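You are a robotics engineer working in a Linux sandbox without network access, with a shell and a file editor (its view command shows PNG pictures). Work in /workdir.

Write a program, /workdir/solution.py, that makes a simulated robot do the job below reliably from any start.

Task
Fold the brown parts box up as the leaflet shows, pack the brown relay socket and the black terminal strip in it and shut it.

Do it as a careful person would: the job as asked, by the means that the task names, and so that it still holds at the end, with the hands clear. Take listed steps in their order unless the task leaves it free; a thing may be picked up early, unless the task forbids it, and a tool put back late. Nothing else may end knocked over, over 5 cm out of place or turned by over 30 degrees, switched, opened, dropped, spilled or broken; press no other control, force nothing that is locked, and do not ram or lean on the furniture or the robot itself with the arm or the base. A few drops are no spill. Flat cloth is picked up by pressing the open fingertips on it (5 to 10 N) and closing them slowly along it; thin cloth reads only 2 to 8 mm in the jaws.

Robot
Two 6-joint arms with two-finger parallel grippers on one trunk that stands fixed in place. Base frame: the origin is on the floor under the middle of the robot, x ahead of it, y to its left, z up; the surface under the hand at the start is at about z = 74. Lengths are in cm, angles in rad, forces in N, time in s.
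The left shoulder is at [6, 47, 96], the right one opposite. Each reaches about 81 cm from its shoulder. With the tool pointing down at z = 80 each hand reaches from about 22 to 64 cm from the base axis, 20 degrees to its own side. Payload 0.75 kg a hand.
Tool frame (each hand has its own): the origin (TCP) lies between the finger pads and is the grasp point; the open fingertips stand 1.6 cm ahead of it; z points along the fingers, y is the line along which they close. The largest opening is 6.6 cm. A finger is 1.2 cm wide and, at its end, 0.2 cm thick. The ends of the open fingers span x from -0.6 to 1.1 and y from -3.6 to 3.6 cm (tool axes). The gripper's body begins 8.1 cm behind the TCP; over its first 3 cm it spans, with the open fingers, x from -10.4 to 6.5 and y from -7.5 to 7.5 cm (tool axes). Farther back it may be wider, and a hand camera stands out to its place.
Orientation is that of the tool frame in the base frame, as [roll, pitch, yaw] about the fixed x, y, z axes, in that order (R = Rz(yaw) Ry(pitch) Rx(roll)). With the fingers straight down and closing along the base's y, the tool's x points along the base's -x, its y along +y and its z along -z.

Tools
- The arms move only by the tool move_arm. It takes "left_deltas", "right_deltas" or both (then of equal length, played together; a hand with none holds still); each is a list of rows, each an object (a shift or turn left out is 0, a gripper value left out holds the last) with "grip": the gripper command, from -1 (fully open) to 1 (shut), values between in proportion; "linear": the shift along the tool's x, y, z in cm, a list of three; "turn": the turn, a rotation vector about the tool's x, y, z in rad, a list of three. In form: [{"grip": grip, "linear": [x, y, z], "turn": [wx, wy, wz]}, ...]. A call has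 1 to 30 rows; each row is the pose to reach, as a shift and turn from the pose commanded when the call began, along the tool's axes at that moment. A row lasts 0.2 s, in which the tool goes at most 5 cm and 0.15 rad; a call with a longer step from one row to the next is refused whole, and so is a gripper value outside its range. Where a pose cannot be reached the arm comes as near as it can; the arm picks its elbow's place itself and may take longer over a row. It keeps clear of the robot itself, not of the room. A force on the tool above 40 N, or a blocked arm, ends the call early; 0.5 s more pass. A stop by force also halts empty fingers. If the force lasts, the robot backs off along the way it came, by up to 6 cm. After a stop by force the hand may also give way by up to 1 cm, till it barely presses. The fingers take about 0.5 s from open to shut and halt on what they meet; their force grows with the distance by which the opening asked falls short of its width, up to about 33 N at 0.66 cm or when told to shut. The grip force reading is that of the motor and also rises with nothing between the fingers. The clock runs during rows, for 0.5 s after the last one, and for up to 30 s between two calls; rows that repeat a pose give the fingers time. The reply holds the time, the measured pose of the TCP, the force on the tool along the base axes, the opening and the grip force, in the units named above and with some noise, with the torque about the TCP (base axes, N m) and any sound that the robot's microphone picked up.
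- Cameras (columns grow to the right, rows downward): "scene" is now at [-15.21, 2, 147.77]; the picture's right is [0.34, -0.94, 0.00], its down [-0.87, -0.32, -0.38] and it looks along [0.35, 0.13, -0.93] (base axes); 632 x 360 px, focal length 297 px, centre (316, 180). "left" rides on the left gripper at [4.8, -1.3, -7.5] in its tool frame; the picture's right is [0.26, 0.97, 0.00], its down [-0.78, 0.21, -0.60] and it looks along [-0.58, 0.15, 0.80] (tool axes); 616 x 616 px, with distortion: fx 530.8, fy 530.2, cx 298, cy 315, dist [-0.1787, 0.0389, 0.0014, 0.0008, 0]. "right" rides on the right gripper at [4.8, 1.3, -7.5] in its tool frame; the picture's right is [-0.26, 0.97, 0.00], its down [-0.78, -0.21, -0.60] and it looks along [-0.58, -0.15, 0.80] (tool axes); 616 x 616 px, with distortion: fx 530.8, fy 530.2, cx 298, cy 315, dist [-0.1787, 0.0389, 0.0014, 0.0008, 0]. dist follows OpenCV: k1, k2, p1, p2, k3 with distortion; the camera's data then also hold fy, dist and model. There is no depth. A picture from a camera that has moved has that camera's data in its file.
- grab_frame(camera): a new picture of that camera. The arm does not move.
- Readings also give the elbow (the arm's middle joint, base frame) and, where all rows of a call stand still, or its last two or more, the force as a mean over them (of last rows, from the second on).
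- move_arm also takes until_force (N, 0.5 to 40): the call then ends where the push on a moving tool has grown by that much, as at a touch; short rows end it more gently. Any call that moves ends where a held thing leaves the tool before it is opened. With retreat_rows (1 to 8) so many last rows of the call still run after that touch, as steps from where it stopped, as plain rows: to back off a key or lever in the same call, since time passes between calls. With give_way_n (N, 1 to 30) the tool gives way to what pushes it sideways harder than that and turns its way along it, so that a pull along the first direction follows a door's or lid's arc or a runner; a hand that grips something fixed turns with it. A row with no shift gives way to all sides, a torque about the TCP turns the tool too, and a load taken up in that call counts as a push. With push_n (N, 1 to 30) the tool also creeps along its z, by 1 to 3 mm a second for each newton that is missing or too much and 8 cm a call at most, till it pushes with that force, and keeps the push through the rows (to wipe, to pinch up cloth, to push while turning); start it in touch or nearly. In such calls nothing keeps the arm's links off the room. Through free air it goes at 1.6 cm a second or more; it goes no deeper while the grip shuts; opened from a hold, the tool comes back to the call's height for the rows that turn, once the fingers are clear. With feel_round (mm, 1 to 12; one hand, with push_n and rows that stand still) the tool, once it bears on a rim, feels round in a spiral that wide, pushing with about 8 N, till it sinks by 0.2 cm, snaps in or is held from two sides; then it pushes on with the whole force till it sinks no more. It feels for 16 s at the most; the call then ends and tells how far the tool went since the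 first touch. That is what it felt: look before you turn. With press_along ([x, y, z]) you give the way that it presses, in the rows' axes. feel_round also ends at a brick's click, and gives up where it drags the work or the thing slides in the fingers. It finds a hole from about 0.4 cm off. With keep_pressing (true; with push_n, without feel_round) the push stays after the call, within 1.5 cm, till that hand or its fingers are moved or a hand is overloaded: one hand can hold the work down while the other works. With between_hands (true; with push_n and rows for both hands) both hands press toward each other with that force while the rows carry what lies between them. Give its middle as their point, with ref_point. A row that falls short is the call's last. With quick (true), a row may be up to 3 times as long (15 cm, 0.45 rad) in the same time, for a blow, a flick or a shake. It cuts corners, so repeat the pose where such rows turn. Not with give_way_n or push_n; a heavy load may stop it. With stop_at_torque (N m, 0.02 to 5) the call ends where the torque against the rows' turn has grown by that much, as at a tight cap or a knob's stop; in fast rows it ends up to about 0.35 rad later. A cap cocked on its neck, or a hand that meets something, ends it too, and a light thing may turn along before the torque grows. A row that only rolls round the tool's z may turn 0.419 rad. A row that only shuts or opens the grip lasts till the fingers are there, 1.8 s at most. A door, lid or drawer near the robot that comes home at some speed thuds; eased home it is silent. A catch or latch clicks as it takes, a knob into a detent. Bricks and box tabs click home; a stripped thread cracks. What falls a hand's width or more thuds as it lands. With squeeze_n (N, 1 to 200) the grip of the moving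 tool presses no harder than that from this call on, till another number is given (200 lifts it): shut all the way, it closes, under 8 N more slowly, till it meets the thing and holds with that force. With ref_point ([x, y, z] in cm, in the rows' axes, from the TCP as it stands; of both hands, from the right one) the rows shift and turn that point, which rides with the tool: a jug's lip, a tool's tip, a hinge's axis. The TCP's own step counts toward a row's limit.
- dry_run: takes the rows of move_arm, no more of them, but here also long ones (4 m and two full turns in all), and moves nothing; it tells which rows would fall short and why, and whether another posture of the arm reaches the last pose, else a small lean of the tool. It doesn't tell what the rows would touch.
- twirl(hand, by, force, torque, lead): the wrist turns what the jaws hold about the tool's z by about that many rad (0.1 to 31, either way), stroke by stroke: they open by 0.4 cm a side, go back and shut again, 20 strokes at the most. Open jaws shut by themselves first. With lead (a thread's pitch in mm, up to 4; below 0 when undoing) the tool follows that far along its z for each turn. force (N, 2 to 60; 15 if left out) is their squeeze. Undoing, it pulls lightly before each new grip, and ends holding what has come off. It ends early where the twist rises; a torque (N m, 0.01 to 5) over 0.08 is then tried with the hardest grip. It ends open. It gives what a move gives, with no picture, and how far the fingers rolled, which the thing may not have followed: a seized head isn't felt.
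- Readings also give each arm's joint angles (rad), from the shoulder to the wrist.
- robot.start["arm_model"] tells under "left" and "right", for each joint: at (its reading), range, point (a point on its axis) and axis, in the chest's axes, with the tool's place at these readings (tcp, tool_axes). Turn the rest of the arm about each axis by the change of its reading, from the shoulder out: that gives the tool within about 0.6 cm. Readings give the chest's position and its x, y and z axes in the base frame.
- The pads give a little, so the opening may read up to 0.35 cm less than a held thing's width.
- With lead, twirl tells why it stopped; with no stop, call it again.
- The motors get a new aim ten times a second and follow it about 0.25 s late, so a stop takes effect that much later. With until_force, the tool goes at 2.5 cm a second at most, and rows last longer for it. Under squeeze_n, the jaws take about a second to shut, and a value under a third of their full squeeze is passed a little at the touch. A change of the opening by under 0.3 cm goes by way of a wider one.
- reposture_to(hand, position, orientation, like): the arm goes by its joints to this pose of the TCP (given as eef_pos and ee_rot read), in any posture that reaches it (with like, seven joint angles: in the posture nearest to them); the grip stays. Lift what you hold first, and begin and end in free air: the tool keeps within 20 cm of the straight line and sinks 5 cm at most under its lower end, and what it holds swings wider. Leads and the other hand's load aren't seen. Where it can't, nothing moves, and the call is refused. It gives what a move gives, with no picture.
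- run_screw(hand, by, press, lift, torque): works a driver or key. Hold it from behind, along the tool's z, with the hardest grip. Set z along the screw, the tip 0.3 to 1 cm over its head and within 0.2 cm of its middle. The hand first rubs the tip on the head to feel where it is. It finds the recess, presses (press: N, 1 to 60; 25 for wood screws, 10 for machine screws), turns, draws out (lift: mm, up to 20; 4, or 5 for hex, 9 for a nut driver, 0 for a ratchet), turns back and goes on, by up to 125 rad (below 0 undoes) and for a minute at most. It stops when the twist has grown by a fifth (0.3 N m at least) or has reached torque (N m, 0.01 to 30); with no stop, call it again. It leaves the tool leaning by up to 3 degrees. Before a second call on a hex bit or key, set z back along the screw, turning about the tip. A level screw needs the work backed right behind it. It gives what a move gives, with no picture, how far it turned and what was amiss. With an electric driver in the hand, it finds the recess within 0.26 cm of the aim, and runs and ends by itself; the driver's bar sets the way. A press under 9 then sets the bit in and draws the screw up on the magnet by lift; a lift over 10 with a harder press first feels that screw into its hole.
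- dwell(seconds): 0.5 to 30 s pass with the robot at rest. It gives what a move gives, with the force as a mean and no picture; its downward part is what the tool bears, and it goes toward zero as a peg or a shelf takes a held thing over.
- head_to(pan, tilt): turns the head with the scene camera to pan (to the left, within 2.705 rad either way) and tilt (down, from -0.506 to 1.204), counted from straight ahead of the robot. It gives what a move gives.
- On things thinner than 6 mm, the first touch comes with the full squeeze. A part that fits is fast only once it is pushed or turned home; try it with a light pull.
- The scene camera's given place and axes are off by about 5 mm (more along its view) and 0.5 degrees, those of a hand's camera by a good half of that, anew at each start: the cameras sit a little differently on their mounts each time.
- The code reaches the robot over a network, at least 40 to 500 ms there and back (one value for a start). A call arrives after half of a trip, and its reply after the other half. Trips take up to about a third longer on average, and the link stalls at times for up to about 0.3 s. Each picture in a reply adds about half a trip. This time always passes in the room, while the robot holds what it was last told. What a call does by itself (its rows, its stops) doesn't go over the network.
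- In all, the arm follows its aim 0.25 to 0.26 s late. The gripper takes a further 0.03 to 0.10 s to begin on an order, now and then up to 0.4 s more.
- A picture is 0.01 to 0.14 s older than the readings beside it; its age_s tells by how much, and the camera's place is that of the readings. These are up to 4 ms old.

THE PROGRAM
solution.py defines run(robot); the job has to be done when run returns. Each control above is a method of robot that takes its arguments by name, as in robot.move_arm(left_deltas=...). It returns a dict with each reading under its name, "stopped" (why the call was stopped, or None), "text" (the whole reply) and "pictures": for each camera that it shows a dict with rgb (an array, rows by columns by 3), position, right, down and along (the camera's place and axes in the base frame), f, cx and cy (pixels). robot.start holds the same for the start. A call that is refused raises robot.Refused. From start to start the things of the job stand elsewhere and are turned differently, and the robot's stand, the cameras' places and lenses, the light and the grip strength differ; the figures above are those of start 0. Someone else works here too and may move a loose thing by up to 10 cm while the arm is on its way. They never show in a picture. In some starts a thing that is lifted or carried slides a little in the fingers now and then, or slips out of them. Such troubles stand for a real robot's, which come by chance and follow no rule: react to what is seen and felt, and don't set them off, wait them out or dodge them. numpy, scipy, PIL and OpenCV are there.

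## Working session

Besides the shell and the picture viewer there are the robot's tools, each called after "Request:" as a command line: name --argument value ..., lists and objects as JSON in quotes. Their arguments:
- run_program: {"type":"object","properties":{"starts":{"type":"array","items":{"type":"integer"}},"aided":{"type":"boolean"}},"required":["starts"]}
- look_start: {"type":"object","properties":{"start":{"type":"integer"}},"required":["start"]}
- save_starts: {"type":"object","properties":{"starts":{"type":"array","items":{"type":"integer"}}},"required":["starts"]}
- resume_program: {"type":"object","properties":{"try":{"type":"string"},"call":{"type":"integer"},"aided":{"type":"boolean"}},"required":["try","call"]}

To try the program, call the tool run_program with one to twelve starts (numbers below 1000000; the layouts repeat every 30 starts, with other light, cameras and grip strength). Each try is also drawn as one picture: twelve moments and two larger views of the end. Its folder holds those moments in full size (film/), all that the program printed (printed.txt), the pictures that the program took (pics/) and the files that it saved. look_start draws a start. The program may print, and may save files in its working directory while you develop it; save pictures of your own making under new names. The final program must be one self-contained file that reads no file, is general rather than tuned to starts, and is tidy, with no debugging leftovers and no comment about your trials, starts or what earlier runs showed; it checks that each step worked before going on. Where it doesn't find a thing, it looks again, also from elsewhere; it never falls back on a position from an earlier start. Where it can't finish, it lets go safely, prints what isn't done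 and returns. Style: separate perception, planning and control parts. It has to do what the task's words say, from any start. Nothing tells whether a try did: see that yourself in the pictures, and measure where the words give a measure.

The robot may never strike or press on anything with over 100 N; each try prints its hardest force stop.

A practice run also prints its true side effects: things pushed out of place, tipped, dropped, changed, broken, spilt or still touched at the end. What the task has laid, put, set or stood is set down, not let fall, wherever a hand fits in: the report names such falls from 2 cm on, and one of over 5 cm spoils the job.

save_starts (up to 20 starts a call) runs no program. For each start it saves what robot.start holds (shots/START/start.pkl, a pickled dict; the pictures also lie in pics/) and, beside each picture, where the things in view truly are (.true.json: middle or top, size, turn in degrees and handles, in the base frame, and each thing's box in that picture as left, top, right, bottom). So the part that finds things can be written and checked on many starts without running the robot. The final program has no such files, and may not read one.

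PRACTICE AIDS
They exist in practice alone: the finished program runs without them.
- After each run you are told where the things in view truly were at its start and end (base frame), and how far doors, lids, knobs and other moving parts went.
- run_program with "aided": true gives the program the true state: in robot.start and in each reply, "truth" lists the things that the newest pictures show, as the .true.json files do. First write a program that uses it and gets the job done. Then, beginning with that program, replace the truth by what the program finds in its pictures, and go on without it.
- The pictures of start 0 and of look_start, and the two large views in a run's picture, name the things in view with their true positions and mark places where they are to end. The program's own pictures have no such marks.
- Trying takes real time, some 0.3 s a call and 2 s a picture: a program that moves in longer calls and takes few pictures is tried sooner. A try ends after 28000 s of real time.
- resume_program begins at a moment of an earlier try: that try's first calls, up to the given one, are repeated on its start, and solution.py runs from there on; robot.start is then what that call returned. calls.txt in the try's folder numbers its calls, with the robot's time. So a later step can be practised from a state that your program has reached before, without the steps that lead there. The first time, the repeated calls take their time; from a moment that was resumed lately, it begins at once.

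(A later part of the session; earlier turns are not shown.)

```bash
cd /workdir && cat dev/x1.py dev/wrap.py dev/mk.py
```

```text
class Job:
    def __init__(s, robot):
        s.body = Body(robot); s.box = robot.true_box(); s.y = -19.0
        if not FAKE:
            s.body.right.calibrate(np.radians([0.05,-0.63,1.25,1.79,-2.65,0.97])); s.body.left.calibrate(np.radians([0.99,0.07,0.02,-1.12,-1.82,2.11]))
    def see(s, tag, cam='scene'):
        s.box = s.body.robot.snap(cam, tag, s.box)
    def hold_way(s, u, w, x, lean, gap):
        return tip_at(s.box.at(u, w, CARD + 0.3 * abs(sin(lean))), leaned(upright(x), x, lean), gap)
    def hold(s, arm, way, force=15):
        arm.travel(way.but(8 * UP), way.but(0.8 * UP)); arm.settle(0.3); arm.press(way, force)
    def lift(s, arm, by=9):
        arm.go(arm.way.but(0.6 * UP, force=NONE), arm.way.but(by * UP, force=NONE))
    def drag(s, arm, x, y, heading):
        b = s.box; goal = b.placed(x, y, heading); way = arm.way
        spun = way.turned(way.tip(), goal.rot @ b.rot.T)
        end = way.turned(b.origin, goal.rot @ b.rot.T).but(goal.origin - b.origin)
        pull = way.force + 0.5 * abs(way.force[2]) * unit(end.pos - spun.pos)
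        arm.go(spun, spun.but(force=pull), end.but(force=pull), end.but(force=pull), end, step=1.5)
        s.box = goal; rep(arm, 'drag')
    def move(s, x, y, heading, u=-5):
        R = s.body.right
        s.hold(R, s.hold_way(u, 0, -s.box.U, 0, OPEN), 9); s.drag(R, x, y, heading); s.lift(R); s.see('moved')
    def park(s, u=15):
        s.body.left.travel(s.hold_way(u, 0, s.box.U, 40, 4.5).but(8 * UP))
    def pick(s, arm, crease, out, length, rot, angle=36, gap=OPEN):
        rot = leaned(rot, out, 2.1); axis = np.cross(out, UP)
        down = tip_at(crease + (length + 0.4) * out, rot, gap, out)
        arm.travel(down.but(8 * UP), down.but(0.8 * UP)); arm.settle(); h = arm.press(down.but(0.1 * UP), 15); rep(arm, f'down {h:.2f}')
        arm.go(arm.way.but(gap=length - 0.65), squeeze_n=12); rep(arm, 'squeeze')
        pivot = arm.measured().tip(-out); way = arm.way.but(force=-19 * UP)
        arm.go(*[way.turned(pivot, turn(axis, a)) for a in (0, 0.4, 0.8, 1.2, 1.6, 2, 2.5, 3, 3.7, 4.5, 6, 8, 11)], step=1); rep(arm, f'start {arm.read("finger_force")}')
        arm.go(*[way.turned(pivot, turn(axis, a)) for a in np.linspace(15, angle, 6)], step=1); rep(arm, f'up {arm.read("finger_force")}'); s.see('picked', arm.name)
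        arm.go(arm.way.but(0.4 * UP, force=NONE), arm.way.but(0.4 * UP, OPEN, NONE), squeeze_n=200, rest=1)
    def side(s, side, dwell):
        L, R = s.body.left, s.body.right; b = s.box; out = side * b.W; u0 = -4.0
        s.pick(R, b.at(u0, side * 9.15, 0), out, 5.53, upright(-b.U))
        rot = leaned(leaned(upright(-b.U), -b.U, 30), out, 4)
        def at(r, z, force=NONE): return tip_at(b.at(u0, side * (9.15 + r), z), rot, OPEN, out, force)
        def edge(a, depth): return at(5.55 * cos(a), max(0, 5.55 * sin(a) - depth), 3 * (-sin(a) * out + cos(a) * UP) - 2 * out)
        R.go(R.way.but(3 * UP)); R.travel(at(6.7, 5)); s.box.folds['side', side] = 16; s.see('again', 'right'); b = s.box
        s.hold(L, s.hold_way(5.5, -0.5 - 1.5 * side, turn(UP, 15) @ b.U, 40, 4.5), 20); L.go(L.way.but(force=L.way.force + 3 * out)); R.go(at(6.5, 0.45), step=1.5); R.settle(0.2)
        def face(a, r=4.6):
            across = -sin(a) * out + cos(a) * UP
            return at(r * cos(a) + 0.15 * sin(a), r * sin(a) + 0.15 - 0.15 * cos(a), 3 * across)
        R.go(at(5.4, 0.4), *[edge(a, 1.1) for a in range(20, 80, 8)], *[face(a) for a in range(85, 136, 10)], step=1.0); R.settle(0.2)
        for k in range(8):
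            d = R.measured().tip(out) - b.at(u0, side * 9.15, 0.15); r = math.hypot(d @ out, d[2]); angle = math.degrees(math.atan2(d[2], d @ out)) + 2
            print(f'{angle:.0f} r{r:.1f}', R.read('wrist_force'), end=' ')
            if angle > 153: break
            R.go(face(min(158, angle + 5)).but(force=-(13 + k) * (cos(28) * UP + sin(28) * out)), rest=5)
        rep(R, f'flat'); s.see('flat', 'right')
        if dwell: s.body.wait(dwell)
        R.go(*[face(a).but(force=NONE) for a in range(140, 89, -15)], at(3, 5), at(3.5, 8))
        s.box.folds['side', side] = 88; s.see('side', 'right')
    def on_panel(s, box, panel, u, w, along, flip, gap):
        rot, shift = box.frames()[panel]; z = rot @ unit([along[0], along[1], 0]); y = flip * rot[:, 2]
        return tip_at(rot @ np.array([u, w, 0]) + shift, np.column_stack([np.cross(y, z), y, z]), gap)
    def carry(s, x, y, heading, side=FAR, u=0):
        R = s.body.right; b = s.box; goal = b.placed(x, y, heading)
        def at(box, gap): return s.on_panel(box.folded({('side', side): 93}), ('side', side), u, side * 12.4, (0, -side), -side, gap)
        if at(b, 0).rot[:, 0] @ b.U > 0: raise Trouble('flip')
        R.travel(at(b, 3).but(7 * UP), at(b, 3)); R.settle(0.25); R.go(at(b, 0)); rep(R, 'grip')
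        R.go(at(goal, 0), step=2); R.settle(0.2); R.go(at(goal, 3), at(goal, 3).but(7 * UP)); s.box = goal; s.see('carried')
    def ear(s, side, end, dwell, top=157):
        arm = s.body.right; name = ('ear', side, end); lean = 24 if (side, end) == (NEAR, FRONT) else 0; b = s.box
        def at(a, gap, bias=0):
            way = s.on_panel(b.folded({('side', side): 91, name: a}), name, end * 11.6, side * 12.7, (end * sin(lean), -side * cos(lean)), -end, gap)
            return way.but(-bias * side * b.W)
        a0 = b.folds[name]; start = at(a0, 3); g = 0.33
        arm.travel(start.but(7 * UP), start); arm.settle(0.25); arm.go(at(a0, g))
        arm.go(*[at(a, g, np.interp(a, (60, 110), (0.2, 0.6))) for a in np.linspace(a0, top, 29)[1:]]); rep(arm, 'round'); s.see('round', arm.name)
        if dwell: s.body.wait(dwell)
        last = at(90, 1.6).but(-0.65 * end * b.U * -1)
        arm.go(at(top - 10, 1.0, 0.6), *[at(a, 1.6, 0.4) for a in np.linspace(top - 17, 100, 6)], last, last, last.but(gap=3), last.but(6 * UP, 3))
        s.box.folds[name] = 88; s.see('ear', arm.name)

    def front_tip(s, a, b, r, w):
        return s.box.folded({'front': a, 'top': b / 2, 'inner': b / 2}).point('inner', 13.8 + r, w, -CARD / 2)

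    def a_place(s):
        L, R = s.body.left, s.body.right
        s.body.robot.head_to(pan=0, tilt=0.9)
        L.travel(Way([30, 25, 98], upright([0, 1, 0]), 4.5)); s.move(34.5, s.y, 90)
    def b_far(s):
        s.park(); s.side(FAR, 8)
    def c_near(s):
        s.lift(s.body.left); s.park(); s.carry(40, s.y, 90); s.side(NEAR, 8)
    def d_ears(s):
        L, R = s.body.left, s.body.right
        s.lift(L); s.hold(L, s.hold_way(17.5, 0, s.box.U, 42, OPEN))
        s.ear(NEAR, BACK, 2); s.ear(NEAR, FRONT, 6)
        s.lift(L, 4); s.carry(35, s.y, 90); s.hold(L, s.hold_way(17.5, 0, s.box.U, 42, OPEN))
        s.ear(FAR, BACK, 2); s.ear(FAR, FRONT, 6)
    def e_front(s):
        L, R = s.body.left, s.body.right
        s.lift(L); s.park(28); s.carry(30, s.y, 90); b = s.box
        s.pick(R, b.at(13.8, 0, 0), b.U, 5.45, upright(b.W), 46, 6.3); R.go(R.way.but(1 * b.U), R.way.but(6 * UP + 1 * b.U)); s.see('inner')
    def f_raise(s):
        L, R = s.body.left, s.body.right; b = s.box
        s.hold(R, s.hold_way(-4.5, 0, b.U, -28, 0.8), 12)
        rot = leaned(upright(b.W), b.U, 28); w = 1.5
        def at(p, force=NONE): return tip_at(p, rot, 0, None, force)
        start = at(b.at(20.5, w, 0.5))
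        L.travel(start.but(8 * UP), start); L.settle(0.2)
        L.go(at(b.at(18.8, w, 0.5)), *[at(s.front_tip(a, 14 + 0.5 * a, 4.2, w)) for a in range(10, 51, 10)], step=1); rep(L, 'half'); s.see('half')
        L.go(at(s.front_tip(60, 38, 3.6, w)), at(s.front_tip(72, 36, 2.6, w)), at(s.front_tip(82, 34, 1.8, w)), at(s.front_tip(90, 34, 1.3, w)), step=1); rep(L, 'up'); s.see('up')
        for t, f in ((30, 3), (45, 5), (60, 6)):
            p = b.folded({'front': 92, 'top': t, 'inner': 20}).point('inner', 15.1, w, -CARD / 2)
            L.go(at(p, f * unit(-b.U * cos(t) - UP * sin(t))), step=1, rest=1); rep(L, f't{t}'); s.see(f't{t}')
        s.body.wait(4); L.go(L.way.but(3 * UP + 2 * b.U, force=NONE), L.way.but(7 * UP + 12 * b.U, force=NONE))
        s.box.folds.update(front=45, top=18, inner=18); s.see('raised')
        s.drag(R, 30, s.y + 9, b.heading); s.see('shift')
    def g_roll(s):
        L, R = s.body.left, s.body.right; s.see('start'); b = s.box; w = 1.0
        def at(a, t, i, r, lean, gap=None):
            p = b.folded({'front': a, 'top': t, 'inner': i}).point('inner', 13.8 + r, w, -CARD / 2)
            if gap is None: gap = min(6.5, (7.9 - (p - b.origin) @ b.U) / cos(lean))
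            return tip_at(p, leaned(upright(b.W), b.U, lean), gap, -b.U)
        f = s.box.folds; start = at(f['front'], f['top'], f['inner'], 3, 30, 6.5).but(1.5 * b.U)
        L.travel(start.but(5 * UP + 2 * b.U), start); L.settle(0.2)
        L.go(at(60, 35, 12, 3, 30, 6.5), at(75, 42, 15, 3, 30, 6.5), at(86, 50, 18, 3.1, 32, 6.5), at(88, 55, 20, 3.3, 32, 6), at(90, 60, 22, 3.5, 32), step=1)
        L.go(at(90, 75, 28, 3.8, 25), at(90, 85, 35, 4, 17), step=0.7)
        L.go(at(90, 90, 45, 4.2, 9), at(90, 90, 55, 4.4, 3), at(90, 90, 65, 4.5, 0), step=0.5); rep(L, '155'); s.see('155')
        def pinch(gap, z, lean=0, force=NONE): return tip_at(b.at(7.85, w, z), leaned(upright(b.W), b.U, lean), gap, b.U, force)
        def tell(tag):
            d = (L.measured().tip(b.U) - b.origin) @ b.rot; rep(L, f'{tag} u{d[0]:.2f} z{d[2]:.2f} f{L.read("finger_force")}'); s.see(tag)
        L.go(pinch(2.8, 0.9, 0, -3 * UP), step=0.4, rest=2); tell('deep')
        h = (L.measured().tip() - b.origin)[2]
        L.go(pinch(2.3, h + 0.1), pinch(1.5, h + 0.3, 2), step=1); L.go(L.way.but(gap=0), rest=3); tell('pinch')
        for up, lean in ((0.7, 5), (0.5, -2), (0.7, 5), (0.5, -2)):
            if L.measured().gap < 1.0: break
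            L.go(pinch(1.1, h + up, lean).but(gap=0), rest=3); tell(f'pinch {up} {lean}')
        L.go(pinch(0.9, h, -2, -10 * UP).but(gap=0), rest=3); tell('push')
        L.go(pinch(1.2, 1.0), pinch(1.8, 1.0).but(0.3 * b.U), rest=1); tell('open')
        if not FAKE and s.box.folds['front'] + s.box.folds['top'] + s.box.folds['inner'] < 262: raise Trouble('not in')
        s.box.folds.update(front=90, top=90, inner=90)
        top = tip_at(b.at(5.3, w, 6.5), leaned(upright(b.W), b.U, 80), OPEN, -UP)
        L.go(L.way.but(gap=2.5), L.way.but(7 * UP, 2.5), top.but(2.5 * UP), top.but(0.6 * UP)); L.settle(); print(L.press(top, 18)); s.see('pressed'); s.lift(L, 2); s.see('seated')
    def wall(s, box, gap, tilt=0):
        way = tip_at(box.at(7.33, 3, 2.5), leaned(upright(box.W), box.W, 15), gap)
        return way.turned(box.at(7.8, 0, 0), turn(box.W, tilt))
    def flap_way(s, box, gap):
        return s.on_panel(box, 'flap', -29.3, -2.5, (1, 0), 1, gap)
    def h_back(s):
        L, R = s.body.left, s.body.right; b = s.box
        L.go(s.wall(b, 3).but(6 * UP), s.wall(b, 3)); L.go(s.wall(b, 0)); s.lift(R, 12)
        b = s.box = b.placed(38, b.y, 90)
        def under(a, gap): return tip_at(b.folded({'back': a}).point('flap', -29.3, -2.5, -0.15), leaned(upright(b.W), -b.U, 58), gap, -UP)
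        R.travel(under(3, OPEN).but(-6 * b.U + 10 * UP), under(3, OPEN).but(-6 * b.U))
        L.go(s.wall(b, 0), step=1.5); L.settle(); s.see('carried')
        L.go(s.wall(b, 0, 8)); s.see('tilted'); print(s.body.robot.T['brown parts box lid flap']['centre'] if not FAKE else '')
        R.go(under(3, OPEN), step=1.5); L.go(s.wall(b, 0)); L.go(s.wall(b, 3), s.wall(b, 3).but(6 * UP)); s.see('down'); b = s.box.folded({'lid': 0, 'flap': 0})
        L.travel(s.ledge(7, 8)); L.go(s.ledge(6.6, 6.6)); L.settle(0.25); print(L.press(s.ledge(6.6, 5.9), 14))
        def push(lid, lean, gap): return tip_at(b.folded({'back': 91, 'lid': lid}).point('flap', -29.3, -2.5, -0.2), leaned(upright(b.W), b.U, lean), gap, -b.U)
        R.go(*[under(a, np.interp(a, (8, 32), (OPEN, 1.2))) for a in range(8, 33, 6)], *[s.flap_way(b.folded({'back': a}), 1.2) for a in range(38, 91, 7)],
             push(12, 0, 1.5), push(24, 0, 2.2), push(36, 0, 2.8), push(48, -4, 3.3), push(58, -8, 3.6), step=2.5); rep(R); s.see('over'); s.body.wait(6)
        last = s.flap_way(b.folded({'back': 45, 'lid': 30}), 5)
        R.go(push(40, -4, 3.3), s.flap_way(b.folded({'back': 65, 'lid': 32}), 4), last, last.but(-6 * last.rot[:, 2])); s.box.folds.update(back=45, lid=30); s.see('back')
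    def ledge(s, u, z, w=3):
        return tip_at(s.box.at(u, w, z), leaned(upright(s.box.W), s.box.U, 56), 0)
    def wing(s, side, top=120):
        R = s.body.right; b = s.box; name = ('wing', side); beta = 28
        def at(a, gap): return s.on_panel(b.folded({name: a}), name, -22.6, side * 11.7, (cos(beta), -side * sin(beta)), 1, gap)
        start = at(0, 4); R.travel(start.but(-6 * start.rot[:, 2]), start); R.settle(0.25); R.go(at(0, 0.33))
        R.go(*[at(a, 0.33) for a in np.linspace(0, top, 20)[1:]]); rep(R, 'round'); s.see('round'); s.body.wait(2)
        last = at(72, 2.5)
        R.go(at(top - 10, 0.8), *[at(a, 1.4) for a in np.linspace(top - 17, 80, 5)], last, last.but(-8 * last.rot[:, 2])); s.box.folds[name] = 70; s.see('wing')
    def i_wings(s):
        s.wing(NEAR); s.wing(FAR)
    def j_flap(s, top=115):
        R = s.body.right; b = s.box
        def at(a, gap): return s.flap_way(b.folded({'flap': a, 'back': np.interp(a, (0, 70), (b.folds['back'], 42 - b.folds['lid']))}), gap)
        start = at(0, 4); R.travel(start.but(-7 * start.rot[:, 2]), start); R.settle(0.25); R.go(at(0, 0.33))
        R.go(*[at(a, 0.33) for a in np.linspace(0, top, 20)[1:]]); rep(R, 'round'); s.see('round'); s.body.wait(2)
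        last = at(70, 2.5)
        R.go(at(top - 10, 0.8), *[at(a, 1.4) for a in np.linspace(top - 17, 80, 5)], last, last.but(-8 * last.rot[:, 2])); s.box.folds.update(flap=70, back=42 - b.folds['lid']); s.see('flap')
    def k_shut(s):
        L, R = s.body.left, s.body.right; b = s.box
        def left(u, z): return s.ledge(u, z, 0)
        def at(back, lid, r, lean, gap): return tip_at(b.folded({'back': back, 'lid': lid}).point('lid', -13.2 - r, 0, -0.2), leaned(upright(b.W), -b.U, lean), gap, b.U)
        back, lid = b.folds['back'], b.folds['lid']; start = at(back - 5, lid, 11.5, 66, 0)
        R.travel(start.but(-8 * b.U + 3 * UP), start.but(-5 * b.U), start)
        R.go(at(40, lid + 5, 11, 60, 0), at(60, lid + 8, 9, 52, 0), at(80, lid + 10, 7, 45, 0), at(91, lid + 15, 6, 42, 0), step=1.5); s.see('up')
        R.go(at(91, 52, 5, 42, 2), at(91, 58, 4.2, 44, 5.6), step=0.7); rep(R); s.see('58')
        R.go(at(91, 62, 4, 43, 5.0), step=0.7); s.see('62')
        L.go(L.way.but(0.5 * UP, force=NONE), left(11, 7), left(11, 9.5)); s.see('aside')
        L.go(left(5.6, 9.7), step=1); s.see('tuck')
        s.body.both([left(5.8, 8), left(5.9, 6.4)], [at(91, 68, 4, 38, 4.8), at(91, 75, 4, 33, 4.7)], step=0.4); s.see('in')
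        L.go(left(9, 7), left(12, 10), step=1.5); s.see('out')
        R.go(at(91, 82, 4, 27, 4.6), at(91, 90, 4, 22, 4.5), at(91, 90, 4, 22, 4.5).but(force=-15 * UP), step=0.5, rest=2); s.see('down')
        s.hold(L, left(4.5, 5.9), 12); s.see('both'); s.body.wait(10); s.lift(R, 10); s.see('right off'); s.lift(L, 10); s.see('off'); s.body.wait(10); s.see('later'); s.see('later', 'left')


def run(robot):
    global JOB
    stages = [k for k in sorted(vars(Job)) if k[1] == '_' and k[0] != '_']
    if RESUME:
        JOB, first = load_state(robot); stages = stages[stages.index(first):]
    else:
        JOB = Job(Spy(robot))
    for k in stages:
        save_state(JOB, k)
        if k[0] > LAST: break
        getattr(JOB, k)()
    else: save_state(JOB, 'end')
LAST = 'k'


# ---------------- development harness (not part of the final program) ----------------
import pickle, base64, json, time as _time
np.set_printoptions(precision=2, suppress=True, linewidth=200)
FAKE = False
RESUME = None
TN = {'right side': ('side', 1), 'left side': ('side', -1), 'right front ear': ('ear', 1, 1), 'left front ear': ('ear', -1, 1),
      'right back ear': ('ear', 1, -1), 'left back ear': ('ear', -1, -1), 'front wall': 'front', 'wall top': 'top', 'inner wall': 'inner',
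      'back wall': 'back', 'lid': 'lid', 'right lid wing': ('wing', 1), 'left lid wing': ('wing', -1), 'lid flap': 'flap'}
def short(k):
    return k[:2] if isinstance(k, str) else k[0][0] + 'NF'[k[1] < 0] + ('fb'[k[2] < 0] if len(k) > 2 else '')
class Spy:
    def __init__(s, robot):
        s.r = robot; s.start = robot.start; s.n = 0; s.T = {}; s.k = 0; s.Refused = robot.Refused; s.t = 0; s.take(robot.start); s.fresh = {}
    def take(s, r):
        t = r.get('truth'); t = t['things'] if isinstance(t, dict) else t or []
        s.fresh = {x['name']: x for x in t}; s.T.update(s.fresh)
    def __getattr__(s, name):
        f = getattr(s.r, name)
        def call(**kw):
            r = f(**kw); s.n += 1; s.t = r.get('t', s.t)
            if name == 'grab_frame': s.take(r)
            else:
                s.last = r
                extra = [l for l in r['text'].split('\n') if l and not l.startswith(('t:', 'left_', 'right_', 'chest', 'head', 'truth')) and 'joints allow' not in l]
                extra = [l for l in extra if 'stops so far' not in l or 'stopped' in l]
                if extra and name in ('move_arm', 'reposture_to'): print(f'  >>[{s.n}]', ' | '.join(extra)[:250])
            return r
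        return call
    def true_box(s, old=None):
        t = s.T['brown parts box']; b = Box(t['centre'][0], t['centre'][1], t['yaw'] - 90, old.folds if old else None)
        b.heading = wrap(b.heading)
        for n, x in s.fresh.items():
            if n[16:] in TN: b.folds[TN[n[16:]]] = x['now']
        return b
    def snap(s, cam, tag, old=None):
        r = s.grab_frame(camera=cam); s.k += 1
        if FAKE: return old
        pickle.dump({'pic': r['pictures'][cam], 'truth': list(s.fresh.values()), 'tag': tag, 'cam': cam, 'all': s.T,
                     'read': {k: v for k, v in s.last.items() if k not in ('pictures', 'truth')}}, open(f'p{s.k:03d}.pkl', 'wb'))
        b = s.true_box(old); seen = {TN.get(n[16:]) for n in s.fresh}; t = s.T['brown parts box']
        print(f'#{s.k} t{s.t:.0f} {tag}: ({b.x:.1f},{b.y:.1f},{b.heading:.0f}' + (f',tilt{t["tilt"]}' if t['tilt'] else '') + ')',
              ' '.join(f'{short(k)}={v:.0f}' for k, v in b.folds.items() if abs(v) > 1.5 and k in seen))
        return b
def rep(arm, tag=''):
    m = arm.measured()
    print(f"  {tag} {arm.name[0]} e{m.pos - arm.way.pos} r{np.degrees(log_rot(m.rot @ arm.way.rot.T)).round(1)} F{arm.read('wrist_force')} g{m.gap}")
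def save_state(job, stage):
    spy = job.body.robot; job.body.robot = None; rd = job.body.reading
    job.body.reading = {k: v for k, v in rd.items() if k not in ('pictures', 'truth')}
    st = dump_state(job)
    job.body.robot = spy; job.body.reading = rd
    if not FAKE: pickle.dump((st, stage, spy.n, spy.T, spy.k), open(f'state_{stage}.pkl', 'wb'))
    print(f'== {stage} call {spy.n} t{spy.t:.0f}')
def dump_state(job):
    import io
    class P(pickle.Pickler):
        def reducer_override(s, o):
            if isinstance(o, type) and globals().get(o.__name__) is o and o.__module__ == Box.__module__: return eval, (o.__name__,)
            return NotImplemented
    f = io.BytesIO(); P(f).dump(job); return f.getvalue()
def load_state(robot):
    import io
    class U(pickle.Unpickler):
        def find_class(s, m, n):
            return (lambda name: globals()[name]) if n == 'eval' else super().find_class(m, n)
    st, stage, n, T, k = pickle.loads(base64.b64decode(RESUME))
    job = U(io.BytesIO(st)).load(); spy = Spy(robot); spy.T = T; spy.k = k; spy.n = n; spy.last = job.body.reading; job.body.robot = spy
    return job, stage
# build solution.py: mk.py file... [resume=RUN:stage]
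import sys,glob,base64,pickle
fs=[a for a in sys.argv[1:] if '=' not in a]; s=''.join(open(f).read() for f in fs)
for a in sys.argv[1:]:
    if a.startswith('resume='):
        run,stage=a[7:].split(':'); d=glob.glob(f'/workdir/runs/{run}*')[0]; raw=open(f'{d}/state_{stage}.pkl','rb').read()
        s+=f'\nRESUME={base64.b64encode(raw)!r}\n'; print('resume',d.split('/')[-1],'call',pickle.loads(raw)[2])
open('/workdir/solution.py','w').write(s)
```

```bash
cd /workdir && cat dev/dry.py dev/show.py tmp/w.py dev/vis.py && cat runs/045_start24/printed.txt | cut -c1-220
```

```text
# offline stand-in: arm follows exactly; catches crashes, unreachable poses, near collisions
import sys,pickle,json,numpy as np,os,io,contextlib
src=open('/workdir/solution.py').read(); G={'__name__':'sol'}; exec(src,G); G['RESUME']=None
from scipy.spatial.transform import Rotation as Rot
G['Arm'].STIFFNESS=G['Arm'].STIFFNESS*1e6; G['Arm'].FRICTION=G['Arm'].SAG=G['Arm'].LOAD_FRICTION=np.zeros(6)
n=sys.argv[1]; os.makedirs('/workdir/tmp/dry',exist_ok=True); os.chdir('/workdir/tmp/dry')
BOX={'rail':((-2,2),(-7.5,7.5),(-10.5,-7.8)),'motor':((-2.6,2.6),(-3.4,3.4),(-23,-10.5)),'cam':((4,6.5),(0.1,2.5),(-9.4,-7)),'stalk':((2,5),(0,1.8),(-10.2,-8.8)),'d405':((-11,-7),(-2.5,2.5),(-14,-9.4)),'brk':((-7,-2.5),(-1.5,1.5),(-14.5,-12))}
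def grid(b): return np.stack(np.meshgrid(*[np.linspace(a,c,max(2,int((c-a)/1.5)+1)) for a,c in b]),-1).reshape(-1,3)
PTS={k:grid(b) for k,b in BOX.items()}; NAMES=np.concatenate([[k]*len(v) for k,v in PTS.items()]); ALL=np.vstack(list(PTS.values()))
def fing(g):
    return np.array([[x,s*y,1.6-d] for d in np.arange(0,9.5,1.0) for s in(1,-1) for x in(-.15-.41*min(d,7),.7+.26*min(d,7)) for y in(g/2+.07*d,g/2+.2+.43*min(d,6))])
def sdf(P,b):
    b=np.array(b); d=np.abs(P-b.mean(1))-(b[:,1]-b[:,0])/2; return np.linalg.norm(np.maximum(d,0),axis=1)+np.minimum(d.max(1),0)
FOOT=float(os.environ.get('FOOT',52))
class Fake:
    class Refused(Exception): pass
    def __init__(s):
        s.start=pickle.load(open(f'/workdir/shots/{n}/start.pkl','rb'))
        T={t['name']:t for c in('scene','right','left') for t in json.load(open(f'/workdir/shots/{n}/pics/000_{c}.true.json'))['things']}
        s.start['truth']=list(T.values()); s.cur=dict(s.start); s.K={h:G['Kinematics'](s.start['arm_model'][h]) for h in('left','right')}; s.calls=0
        s.st={h:(np.array(s.cur[h+'_eef_pos']),Rot.from_euler('xyz',s.cur[h+'_ee_rot']).as_matrix(),6.6,np.array(s.cur[h+'_joint angles'])[G['JOINTS']]) for h in s.K}
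    def check(s,hs):
        out={}
        def note(k,d,names):
            i=d.argmin(); k=k+':'+names[i]
            if d[i]<out.get(k,9): out[k]=d[i]
        W={}
        for h,(p,R,g,q) in s.st.items():
            F=fing(g); J=s.K[h].chain(q)[3]; arm=np.linspace(J[3]+(J[3]-J[4])*1.5,J[4],12)
            W[h]=(np.vstack([np.vstack([ALL*[1,1 if h=='right' else -1,1],F])@R.T+p,arm]),np.r_[NAMES,['finger']*len(F),['arm']*12],np.r_[np.zeros(len(ALL)+len(F)),np.full(12,3.5)])
        for h in hs:
            P,N,r=W[h]; o='left' if h=='right' else 'right'; p,R,g,q=s.st[o]; Q=(P-p)@R*[1,1 if o=='right' else -1,1]; nf=N!='finger'
            for k,b in BOX.items(): note(f'{h[0]}~{k}',sdf(Q,b)-r,N)
            note(f'{h[0]}~fing',np.linalg.norm(P[:,None]-W[o][0][W[o][1]=='finger'],axis=2).min(1)-r,N)
            note(f'{h[0]}~arm',np.linalg.norm(P[:,None]-W[o][0][W[o][1]=='arm'],axis=2).min(1)-r-3.5,N)
            note(h[0]+'~plat',sdf(P,((-50,17.5),(-70,70),(78,84)))-r,N); note(h[0]+'~table',(P[:,2]-74-r)[nf],N[nf])
            note(h[0]+'~leaf',np.where(P[:,2]<102,(FOOT+(P[:,2]-74)*19.3/26.5-P[:,0])*.81,9)-r,N)
            job=G.get('JOB')
            if job and job.box:
                for k,(rot,sh) in job.box.frames().items():
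                    if abs(rot[2,2])>0.999 and sh[2]<74.3: continue
                    O=np.array(G['PANELS'][k][3]); b=((O[:,0].min(),O[:,0].max()),(O[:,1].min(),O[:,1].max()),(-.15,.15))
                    note(f'{h[0]}~{G["short"](k)}',(sdf((P-sh)@rot,b)-r)[nf],N[nf])
        return out
    def move_arm(s,**kw):
        s.cur=dict(s.cur,text='',stopped=None); s.calls+=1; hs=[h for h in s.K if h+'_deltas' in kw]; S0=dict(s.st); worst={}
        for i in range(len(kw[hs[0]+'_deltas'])):
            for h in hs:
                r=kw[h+'_deltas'][i]; p0,R0=S0[h][:2]; pp,RR,_,q=s.st[h]
                p=p0+R0@r['linear'];R=R0@G['exp_rot'](r['turn']); q,ok=s.K[h].inverse(p,R,q)
                assert i<30 and np.linalg.norm(p-pp)<=5 and np.linalg.norm(G['log_rot'](RR.T@R))<=0.15,('step',np.linalg.norm(p-pp))
                s.st[h]=(p,R,(1-r['grip'])*3.3,q)
            for k,v in s.check(hs).items(): worst[k]=min(v,worst.get(k,9))
        for h in hs:
            p,R,g,q=s.st[h]; s.cur[h+'_eef_pos']=list(p);s.cur[h+'_ee_rot']=list(Rot.from_matrix(R).as_euler('xyz'));s.cur[h+'_joint angles']=list(np.insert(q,2,0)); s.cur[h+'_finger_gap']=round(g,2)
        bad=sorted([(v,k) for k,v in worst.items() if v<float(os.environ.get('TOL',1.5))])[:4]
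        if bad:
            f=sys._getframe(); names=[]
            while f:
                if f.f_globals is G and f.f_code.co_name not in('call','play','go','run','<lambda>'): names.append(f'{f.f_code.co_name}')
                f=f.f_back
            print('!!',s.calls,'<'.join(names[:2]),' '.join(f'{k}={v:.1f}' for v,k in bad))
        s.cur['t']=round(s.cur['t']+0.2*(i+1)+0.65,1); return s.cur
    def grab_frame(s,camera): return dict(s.start,t=s.cur['t'])
    def reposture_to(s,**k): return dict(s.cur,text='')
    def head_to(s,**k): return dict(s.cur,text='')
    def dwell(s,seconds): s.cur=dict(s.cur,t=s.cur['t']+seconds); return s.cur
f=Fake(); G['FAKE']=True
o=io.StringIO()
try:
    with contextlib.redirect_stdout(o): G['run'](f)
    end=f"dry ok t {f.cur['t']} calls {f.calls}"
except Exception:
    import traceback; end=''.join(l for l in traceback.format_exc().splitlines(True) if 'File' in l or not l.startswith(' '))[-600:]
print('\n'.join(l for l in o.getvalue().split('\n') if l.startswith(('!!','==')) or len(sys.argv)>2)); print(end)
import sys,glob,pickle,numpy as np,cv2
d=sorted(glob.glob('/workdir/runs/*'))[-1] if sys.argv[1]=='-' else glob.glob(f'/workdir/runs/{sys.argv[1]}*')[0]
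fs=sorted(glob.glob(d+'/p[0-9]*.pkl'))
if len(sys.argv)>2:
    ids=[]
    for a in sys.argv[2:]:
        ids+=list(range(int(a.split('-')[0]),int(a.split('-')[-1])+1))
    fs=[f for f in fs if int(f[-7:-4]) in ids]
S=400; ims=[]
sys.path.insert(0,'/workdir/dev'); from vis import project
for f in fs:
    D=pickle.load(open(f,'rb')); im=D['pic']['rgb']
    if D['cam']=='scene':
        t=[x for x in D['truth'] or [] if x['name'].startswith('brown parts box') and 'centre' in x]
        c=np.array(D['centre']) if 'centre' in D else np.mean([x['centre'] for x in t],0) if t else np.array([38,-10,74])
        u,v=project(D['pic'],c+[0,0,5]).astype(int); u=int(np.clip(u,90,632-90)); v=int(np.clip(v,90,270))
        im=cv2.resize(im[v-90:v+90,u-90:u+90],(S,S),interpolation=cv2.INTER_CUBIC)
    else: im=cv2.resize(np.rot90(im,2).copy(),(S,S),interpolation=cv2.INTER_AREA)
    im=(255*(im/255.)**0.8).astype(np.uint8).copy()
    cv2.putText(im,f"{int(f[-7:-4])} {D['cam'][0]} {D['tag']}",(4,18),0,0.6,(255,0,0),2); ims.append(im)
n=min(4,len(ims))
while len(ims)%n: ims.append(ims[0]*0)
cv2.imwrite('/workdir/tmp/s.png',np.vstack([np.hstack(ims[i:i+n]) for i in range(0,len(ims),n)])[...,::-1])
exec(open('src/a_base.py').read()); exec(open('src/c_control.py').read())
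import pickle
np.set_printoptions(precision=1,suppress=True,linewidth=200)
st=pickle.load(open('shots/24/start.pkl','rb')); K=Kinematics(st['arm_model']['right'])
def on_panel(box, panel, u, w, along, flip, gap):
    rot, shift = box.frames()[panel]; z = rot @ unit([along[0], along[1], 0]); y = flip * rot[:, 2]
    return tip_at(rot @ np.array([u, w, 0]) + shift, np.column_stack([np.cross(y, z), y, z]), gap)
side=1
for cx,y,hd in ((38,-10,90),(38,-2,90),(42,-10,90),(36,-10,110)):
  for back,lid in ((43,17),(45,32)):
   for beta in (25,10):
      b=Box(cx,y,hd).folded({'back':back,'lid':lid}); n=('wing',side)
      W=[on_panel(b.folded({n:a}),n,-22.6,side*11.7,(cos(beta),-side*sin(beta)),1,1) for a in range(0,121,5)]
      W=[W[0].but(-d*W[0].rot[:,2]) for d in (6,4,2)]+W
      q=K.posture(W[-5].pos,W[-5].rot); Q=[]
      for w in W[::-1]:
          q,ok=K.inverse(w.pos,w.rot,q); Q.append(q if ok else q*np.nan)
      print(cx,y,hd,lid,beta,Q[-1],Q[-4],Q[-10],Q[0])
import numpy as np, cv2, pickle, json
def project(P,X):
    X=np.asarray(X,float)-np.array(P['position'])
    x=X@np.array(P['right']); y=X@np.array(P['down']); z=X@np.array(P['along'])
    x=x/z;y=y/z
    if 'dist' in P:
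        k1,k2,p1,p2,k3=P['dist']; r2=x*x+y*y; d=1+k1*r2+k2*r2*r2+k3*r2**3
        x,y=x*d+2*p1*x*y+p2*(r2+2*x*x),y*d+p1*(r2+2*y*y)+2*p2*x*y
    return np.stack([P['cx']+P['f']*x,P['cy']+P.get('fy',P['f'])*y],-1)
def ortho(P,x0,x1,y0,y1,z=74.3,s=20):
    xs=np.arange(x1,x0,-1/s); ys=np.arange(y1,y0,-1/s)
    X,Y=np.meshgrid(xs,ys,indexing='ij')
    uv=project(P,np.stack([X,Y,X*0+z],-1)).astype(np.float32)
    return cv2.remap(P['rgb'],uv[...,0],uv[...,1],cv2.INTER_CUBIC)
def load(f): return pickle.load(open(f,'rb'))
== g_roll call 161 t0
#30 t0 start: (30.2,-9.7,90) fr=48 to=28 in=12 sN=86 eNf=86 eNb=84 sF=92 eFf=93 eFb=83
  >>[166] stopped in row 4 (left hand): the held thing left the tool; the commanded pose is now the measured one
  155 l e[ 0.35 -0.06  0.57] r[-0.6 -0.4  0.3] F[-3.1, 7.7, 5.2] g2.98
#31 t319 155: (30.2,-9.7,90) fr=89 to=97 in=52 sN=90 eNf=90 eNb=84 sF=91 eFf=90 eFb=83
  deep u7.80 z0.94 f1.0 l e[ 0.31 -0.05  0.04] r[-0.2 -0.3  0.2] F[-0.4, 1.6, 5.7] g2.82
#32 t320 deep: (30.2,-9.7,90) fr=89 to=97 in=60 sN=90 eNf=90 eNb=84 sF=91 eFf=90 eFb=83
  pinch u7.69 z1.08 f31.4 l e[ 0.13  0.16 -0.17] r[0.1 0.1 0. ] F[1.3, -4.6, -5.1] g0.86
#33 t323 pinch: (30.0,-9.7,90) fr=90 to=71 in=110 sN=90 eNf=90 eNb=84 sF=91 eFf=90 eFb=83
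  push u7.71 z1.06 f31.2 l e[ 0.12 -0.08  0.12] r[-0.5 -0.1  0.4] F[-1.8, 3.5, 14.5] g0.81
#34 t324 push: (30.0,-9.7,90) fr=90 to=75 in=105 sN=90 eNf=90 eNb=84 sF=91 eFf=90 eFb=83
  open u8.03 z0.85 f0.1 l e[-0.11 -0.15 -0.15] r[ 0.2  0.2 -0.1] F[2.6, -5.8, -1.9] g1.83
#35 t326 open: (30.0,-9.7,90) fr=90 to=79 in=100 sN=90 eNf=90 eNb=84 sF=91 eFf=90 eFb=83
  >>[185] heard: click, click
-0.35188840890123174
#36 t335 pressed: (29.9,-9.8,90) fr=90 to=81 in=98 sN=90 eNf=90 eNb=84 sF=91 eFf=90 eFb=83
#37 t337 seated: (29.9,-9.8,90) fr=90 to=81 in=98 sN=90 eNf=90 eNb=84 sF=91 eFf=90 eFb=83
== h_back call 189 t337
#38 t352 carried: (38.1,-9.6,90) fr=90 to=82 in=99 sN=90 eNf=90 eNb=84 sF=91 eFf=90 eFb=83
#39 t353 tilted: (38.2,-9.5,90,tilt8) fr=90 to=82 in=99 ba=-2 sN=90 eNf=90 eNb=84 sF=91 eFf=90 eFb=83
[38.4, -39.1, 78.5]
#40 t358 down: (38.6,-9.5,90) fr=90 to=82 in=98 li=3 sN=90 eNf=90 eNb=84 sF=91 eFf=90 eFb=83
-0.17136998493150202
   r e[-0.02 -0.01 -0.33] r[-0.3  0.2  0.3] F[0.6, -0.6, 1.0] g3.58
#41 t376 over: (38.6,-9.5,90) fr=90 to=95 in=85 ba=90 li=58 fl=2 sN=90 eNf=90 eNb=90 sF=90 eFf=90
#42 t386 back: (38.6,-9.5,90) fr=90 to=95 in=85 ba=46 li=31 sN=90 eNf=90 eNb=87 sF=90 eFf=90 eFb=87
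== i_wings call 216 t386
  round r e[-0.2   0.15  0.  ] r[0.  0.2 0.6] F[-4.0, -2.7, -1.1] g0.41
#43 t394 round: (38.7,-9.5,90) fr=90 to=95 in=85 ba=44 li=33 sN=90 wN=112 eNf=90 eNb=87 sF=90 eFf=90
#44 t400 wing: (38.7,-9.5,91) fr=90 to=95 in=85 li=31 sN=90 wN=62 eNf=90 eNb=87 sF=90 eFf=90 eFb=87
Traceback (most recent call last):
  File "solution.py", line 705, in run
    getattr(JOB, k)()
    ~~~~~~~~~~~~~~~^^
  File "solution.py", line 670, in i_wings
    s.wing(NEAR); s.wing(FAR)
                  ~~~~~~^^^^^
  File "solution.py", line 665, in wing
    start = at(0, 4); R.travel(start.but(-6 * start.rot[:, 2]), start); R.settle(0.25); R.go(at(0, 0.33))
                      ~~~~~~~~^^^^^^^^^^^^^^^^^^^^^^^^^^^^^^^^^^^^^^^^
  File "solution.py", line 359, in travel
    self.body.play({self: self.route(way) + interpolate(way, then, step)})
                          ~~~~~~~~~~^^^^^
  File "solution.py", line 351, in route
    raise Trouble(f'the {self.name} hand cannot reach')
<run_path>.Trouble: the right hand cannot reach
```

View /workdir/start0/pics/000_scene.png

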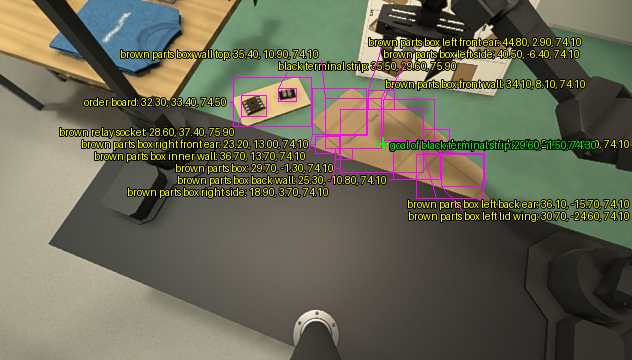

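```bash
cd /workdir && sed -i 's/b = s.box = b.placed(38, b.y, 90)/b = s.box = b.placed(35, b.y, 90)/; s/name = (.wing., side); beta = 28/name = ("wing", side); beta = 28 if side == NEAR else 25/; s/R.travel(start.but(-6 \* start.rot\[:, 2\]), start); R.settle(0.25); R.go(at(0, 0.33))/R.travel(start.but(-5 * start.rot[:, 2]), start); R.settle(0.25); R.go(at(0, 0.33))/' dev/x1.py && python3 dev/mk.py src/a_base.py src/c_control.py dev/wrap.py dev/x1.py && python3 dev/dry.py 24 | tail -32; python3 dev/mk.py src/a_base.py src/c_control.py dev/wrap.py dev/x1.py resume=036:g_roll
```

```text
!! 73 ear<d_ears r~d405:cam=1.3 r~d405:rail=1.4
!! 74 ear<d_ears r~d405:rail=1.1
== e_front call 102 t208
!! 75 lift<e_front l~rail:d405=1.1
!! 85 pick<e_front r~eFf:rail=1.4
!! 87 e_front r~eFf:rail=1.1
== f_raise call 118 t233
!! 97 drag<f_raise r~eNb:d405=1.4 r~eFb:d405=1.4
== g_roll call 136 t260
!! 100 g_roll l~in:rail=0.8
!! 101 g_roll l~in:rail=1.0
!! 102 g_roll l~in:rail=0.3
!! 103 g_roll l~in:rail=0.4
!! 104 g_roll l~in:rail=0.7
!! 105 g_roll l~in:rail=0.6
!! 106 g_roll l~in:rail=0.6
== h_back call 156 t281
!! 110 h_back l~plat:cam=1.3
!! 111 h_back l~plat:cam=1.3
== i_wings call 177 t321
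!! 127 wing<i_wings r~fl:rail=0.9
!! 131 wing<i_wings r~fl:rail=0.9 r~fl:cam=0.9
!! 132 wing<i_wings r~fl:cam=0.9
== j_flap call 191 t348
!! 135 j_flap r~wF:d405=-0.1 r~li:cam=-0.1 r~fl:rail=-0.1 r~fl:stalk=0.0
!! 136 j_flap r~wF:d405=-0.1 r~fl:cam=-0.1 r~fl:rail=-0.1 r~li:cam=-0.0
== k_shut call 198 t362
!! 138 k_shut r~fl:rail=0.0
!! 139 k_shut r~li:rail=1.2
!! 140 k_shut r~li:rail=1.4
== end call 226 t410
dry ok t 409.6 calls 149
resume 036_start24 call 161
```

```bash
cd /workdir && sed -i 's/b = s.box = b.placed(35, b.y, 90)/b = s.box = b.placed(35.5, b.y, 90)/' dev/x1.py && python3 dev/mk.py src/a_base.py src/c_control.py dev/wrap.py dev/x1.py resume=036:g_roll
```

```text
resume 036_start24 call 161
```

Request:
resume_program --try "036_start24" --call 161 --aided true

```text
start 24: the program ran to its end; ended at 489 s after 110 calls; force stops 0; side effects: lot box flap is still touched; picture: runs/046_start24/film.png
truly, at the start (base frame, cm): brown parts box middle [39.2, -4.7, 74.1], turned -178.0 degrees; brown relay socket middle [46.5, 21.1, 75.9], turned 173.0 degrees; brown parts box inside top [39.2, -4.9, 74.3], turned -178.0 degrees; black terminal strip middle [49.0, 31.2, 75.9], turned -112.0 degrees; brown parts box inner wall middle [38.6, 11.8, 74.1], turned to -0.0 degrees (shut 90.0, open 0.0); brown parts box wall top middle [38.7, 8.8, 74.1], turned to -0.0 degrees (shut 90.0, open 0.0); order board middle [47.7, 26.5, 74.5], turned 168.0 degrees; brown parts box front wall middle [38.9, 5.7, 74.1], turned to -0.0 degrees (shut 90.0, open 0.0); brown parts box right side middle [27.3, -5.1, 74.1], turned to -0.0 degrees (shut 90.0, open 0.0); brown parts box back wall middle [39.6, -15.1, 74.1], turned to -0.0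 degrees (shut 90.0, open 0.0); brown parts box right front ear middle [27.0, 5.1, 74.1], turned to -0.0 degrees (shut 90.0, open 0.0); brown parts box right back ear middle [27.7, -15.4, 74.1], turned to 0.0 degrees (shut 90.0, open 0.0); brown parts box left front ear middle [50.8, 6.0, 74.1], turned to -0.0 degrees (shut 90.0, open 0.0); brown parts box left side middle [51.2, -4.3, 74.1], turned to -0.0 degrees (shut 90.0, open 0.0); brown parts box left back ear middle [51.5, -14.5, 74.1], turned to 0.0 degrees (shut 90.0, open 0.0); brown parts box lid middle [40.0, -25.0, 74.1], turned to 0.0 degrees (shut 90.0, open 0.0)
truly, at the end (base frame, cm): brown parts box middle [36.1, -9.8, 74.1], turned 179.0 degrees; brown relay socket middle [46.5, 21.1, 75.9], turned 173.0 degrees; brown parts box inside top [36.1, -10.0, 74.3], turned 179.0 degrees; black terminal strip middle [49.0, 31.2, 75.9], turned -112.0 degrees; brown parts box lid flap middle [36.0, -13.0, 90.2], turned to 59.3 degrees (shut 90.0, open 0.0); brown parts box lid middle [35.9, -18.6, 83.7], turned to 81.7 degrees (shut 90.0, open 0.0); brown parts box wall top middle [36.2, -2.5, 79.6], turned to 94.2 degrees (shut 90.0, open 0.0); brown parts box right lid wing middle [25.2, -18.5, 84.1], turned to -6.4 degrees (shut 90.0, open 0.0); brown parts box left lid wing middle [46.7, -18.9, 84.1], turned to -6.4 degrees (shut 90.0, open 0.0); brown parts box inner wall middle [36.2, -2.9, 76.9], turned to 85.0 degrees (shut 90.0, open 0.0); brown parts box front wall middle [36.2, -2.1, 76.9], turned to 89.5 degrees (shut 90.0, open 0.0); brown parts box right back ear middle [29.7, -17.3, 76.9], turned to 85.6 degrees (shut 90.0, open 0.0); brown parts box left back ear middle [42.2, -17.5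, 76.9], turned to 85.6 degrees (shut 90.0, open 0.0); brown parts box back wall middle [35.9, -19.7, 75.8], turned to 35.9 degrees (shut 90.0, open 0.0); brown parts box right side middle [26.9, -9.7, 76.9], turned to 89.7 degrees (shut 90.0, open 0.0); brown parts box left side middle [45.2, -10.0, 76.9], turned to 89.7 degrees (shut 90.0, open 0.0)
truly, parts that move: brown parts box inner wall turns from 90 (shut) to 0 (open) degrees: -0 at the start, -0 to 109.5 on the way, 85 at the end; brown parts box wall top turns from 90 (shut) to 0 (open) degrees: -0 at the start, -0 to 97.8 on the way, 94.2 at the end; brown parts box front wall turns from 90 (shut) to 0 (open) degrees: -0 at the start, -0 to 90.6 on the way, 89.5 at the end; brown parts box right side turns from 90 (shut) to 0 (open) degrees: -0 at the start, -0 to 91.4 on the way, 89.7 at the end; brown parts box back wall turns from 90 (shut) to 0 (open) degrees: -0 at the start, -1.5 to 90.4 on the way, 35.9 at the end; brown parts box right front ear turns from 90 (shut) to 0 (open) degrees: -0 at the start, -0 to 94.1 on the way, 89.6 at the end; brown parts box right back ear turns from 90 (shut) to 0 (open) degrees: 0 at the start, 0 to 109 on the way, 85.6 at the end; brown parts box left front ear turns from 90 (shut) to 0 (open) degrees: -0 at the start, -0 to 92.8 on the way, 89.6 at the end
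7 sF=90 eFf=91 eFb=87
== i_wings call 218 t389
  round r e[-0.34  0.16 -0.05] r[-0.2  0.1  0.6] F[-4.6, -3.3, 0.4] g0.36
#43 t398 round: (36.0,-9.8,90) fr=90 to=94 in=85 ba=46 li=32 sN=90 wN=114 eNf=90 eNb=87 sF=90 eFf=91 eFb=87
#44 t404 wing: (36.0,-9.8,90) fr=90 to=94 in=85 ba=47 li=31 sN=90 wN=63 eNf=90 eNb=87 sF=90 eFf=91 eFb=87
  round r e[ 0.41 -0.22  0.12] r[ 0.2 -0.6 -0.6] F[5.8, 2.9, -0.9] g0.4
#45 t414 round: (35.9,-9.9,89) fr=90 to=94 in=85 ba=43 li=35 sN=90 wN=63 eNf=90 eNb=86 sF=90 wF=114 eFf=91 eFb=86
#46 t419 wing: (35.8,-10.0,88) fr=90 to=94 in=85 ba=46 li=31 sN=90 wN=63 eNf=90 eNb=87 sF=90 wF=63 eFf=90 eFb=87
== j_flap call 233 t419
  round r e[ 0.08 -0.02 -0.01] r[ 0.2 -0.3 -0. ] F[-2.9, -3.4, 2.0] g0.42
#47 t430 round: (35.7,-10.0,88) fr=90 to=94 in=85 ba=8 li=33 fl=108 sN=90 wN=63 eNf=90 eNb=85 sF=90 wF=63 eFf=90 eFb=84
#48 t436 flap: (35.7,-10.0,88) fr=90 to=94 in=85 ba=11 li=29 fl=60 sN=90 wN=63 eNf=90 eNb=85 sF=90 wF=63 eFf=91 eFb=84
== k_shut call 242 t436
#49 t445 up: (35.7,-10.0,88) fr=90 to=94 in=85 ba=70 li=70 fl=59 sN=90 wN=56 eNf=90 eNb=88 sF=90 wF=56 eFf=90 eFb=88
   r e[-0.04  1.88  2.53] r[ 3.3 -1.3  1.2] F[-3.7, 4.3, 26.6] g5.28
#50 t447 58: (35.7,-10.0,88) fr=90 to=94 in=85 ba=43 li=111 fl=59 sN=91 wN=22 eNf=90 eNb=88 sF=91 wF=22 eFf=90 eFb=88
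#51 t449 62: (35.8,-10.0,88) fr=90 to=94 in=85 ba=42 li=114 fl=59 sN=91 wN=8 eNf=90 eNb=88 sF=91 wF=8 eFf=90 eFb=88
#52 t450 aside: (35.8,-10.0,88) fr=90 to=94 in=85 ba=41 li=114 fl=59 wN=4 eNf=90 eNb=88 wF=4 eFf=90 eFb=88
#53 t452 tuck: (35.9,-10.0,88) fr=90 to=94 in=85 ba=41 li=115 fl=59 wN=2 eNf=90 eNb=88 wF=2 eFf=90 eFb=88
#54 t455 in: (35.9,-9.9,89) fr=90 to=94 in=85 ba=37 li=116 fl=59 wN=2 eNf=90 eNb=88 wF=2 eFf=90 eFb=88
#55 t457 out: (35.9,-9.9,89) fr=90 to=94 in=85 ba=37 li=117 fl=59 wN=2 eNf=90 eNb=88 wF=2 eFf=90 eFb=88
#56 t459 down: (36.1,-9.8,89) fr=90 to=94 in=85 ba=35 li=119 fl=59 wN=-12 eNf=90 eNb=87 sF=91 wF=-12 eFb=87
#57 t464 both: (36.1,-9.8,89) fr=90 to=94 in=85 ba=36 li=118 fl=60 wN=-19 eNf=90 eNb=91 wF=-19 eFf=90 eFb=91
#58 t476 right off: (36.1,-9.9,89) fr=90 to=94 in=85 li=83 fl=59 sN=90 wN=-6 eNf=90 eNb=86 sF=90 wF=-6 eFf=90
#59 t478 off: (36.1,-9.8,89) fr=90 to=94 in=85 ba=37 li=83 fl=59 wN=-6 eNf=90 eNb=86 wF=-6 eFf=90 eFb=86
#60 t488 later: (36.1,-9.8,89) fr=90 to=94 in=85 ba=36 li=82 fl=59 wN=-6 eNf=90 eNb=86 wF=-6 eFf=90 eFb=86
#61 t488 later: (36.1,-9.8,89) fr=90 to=94 in=85 ba=36 li=82 fl=59 sN=90 wN=-6 eNb=86 sF=90 wF=-6 eFb=86
== end call 271 t488
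```

```bash
cd /workdir && python3 dev/show.py - 46-53
```

```text
(no output)
```

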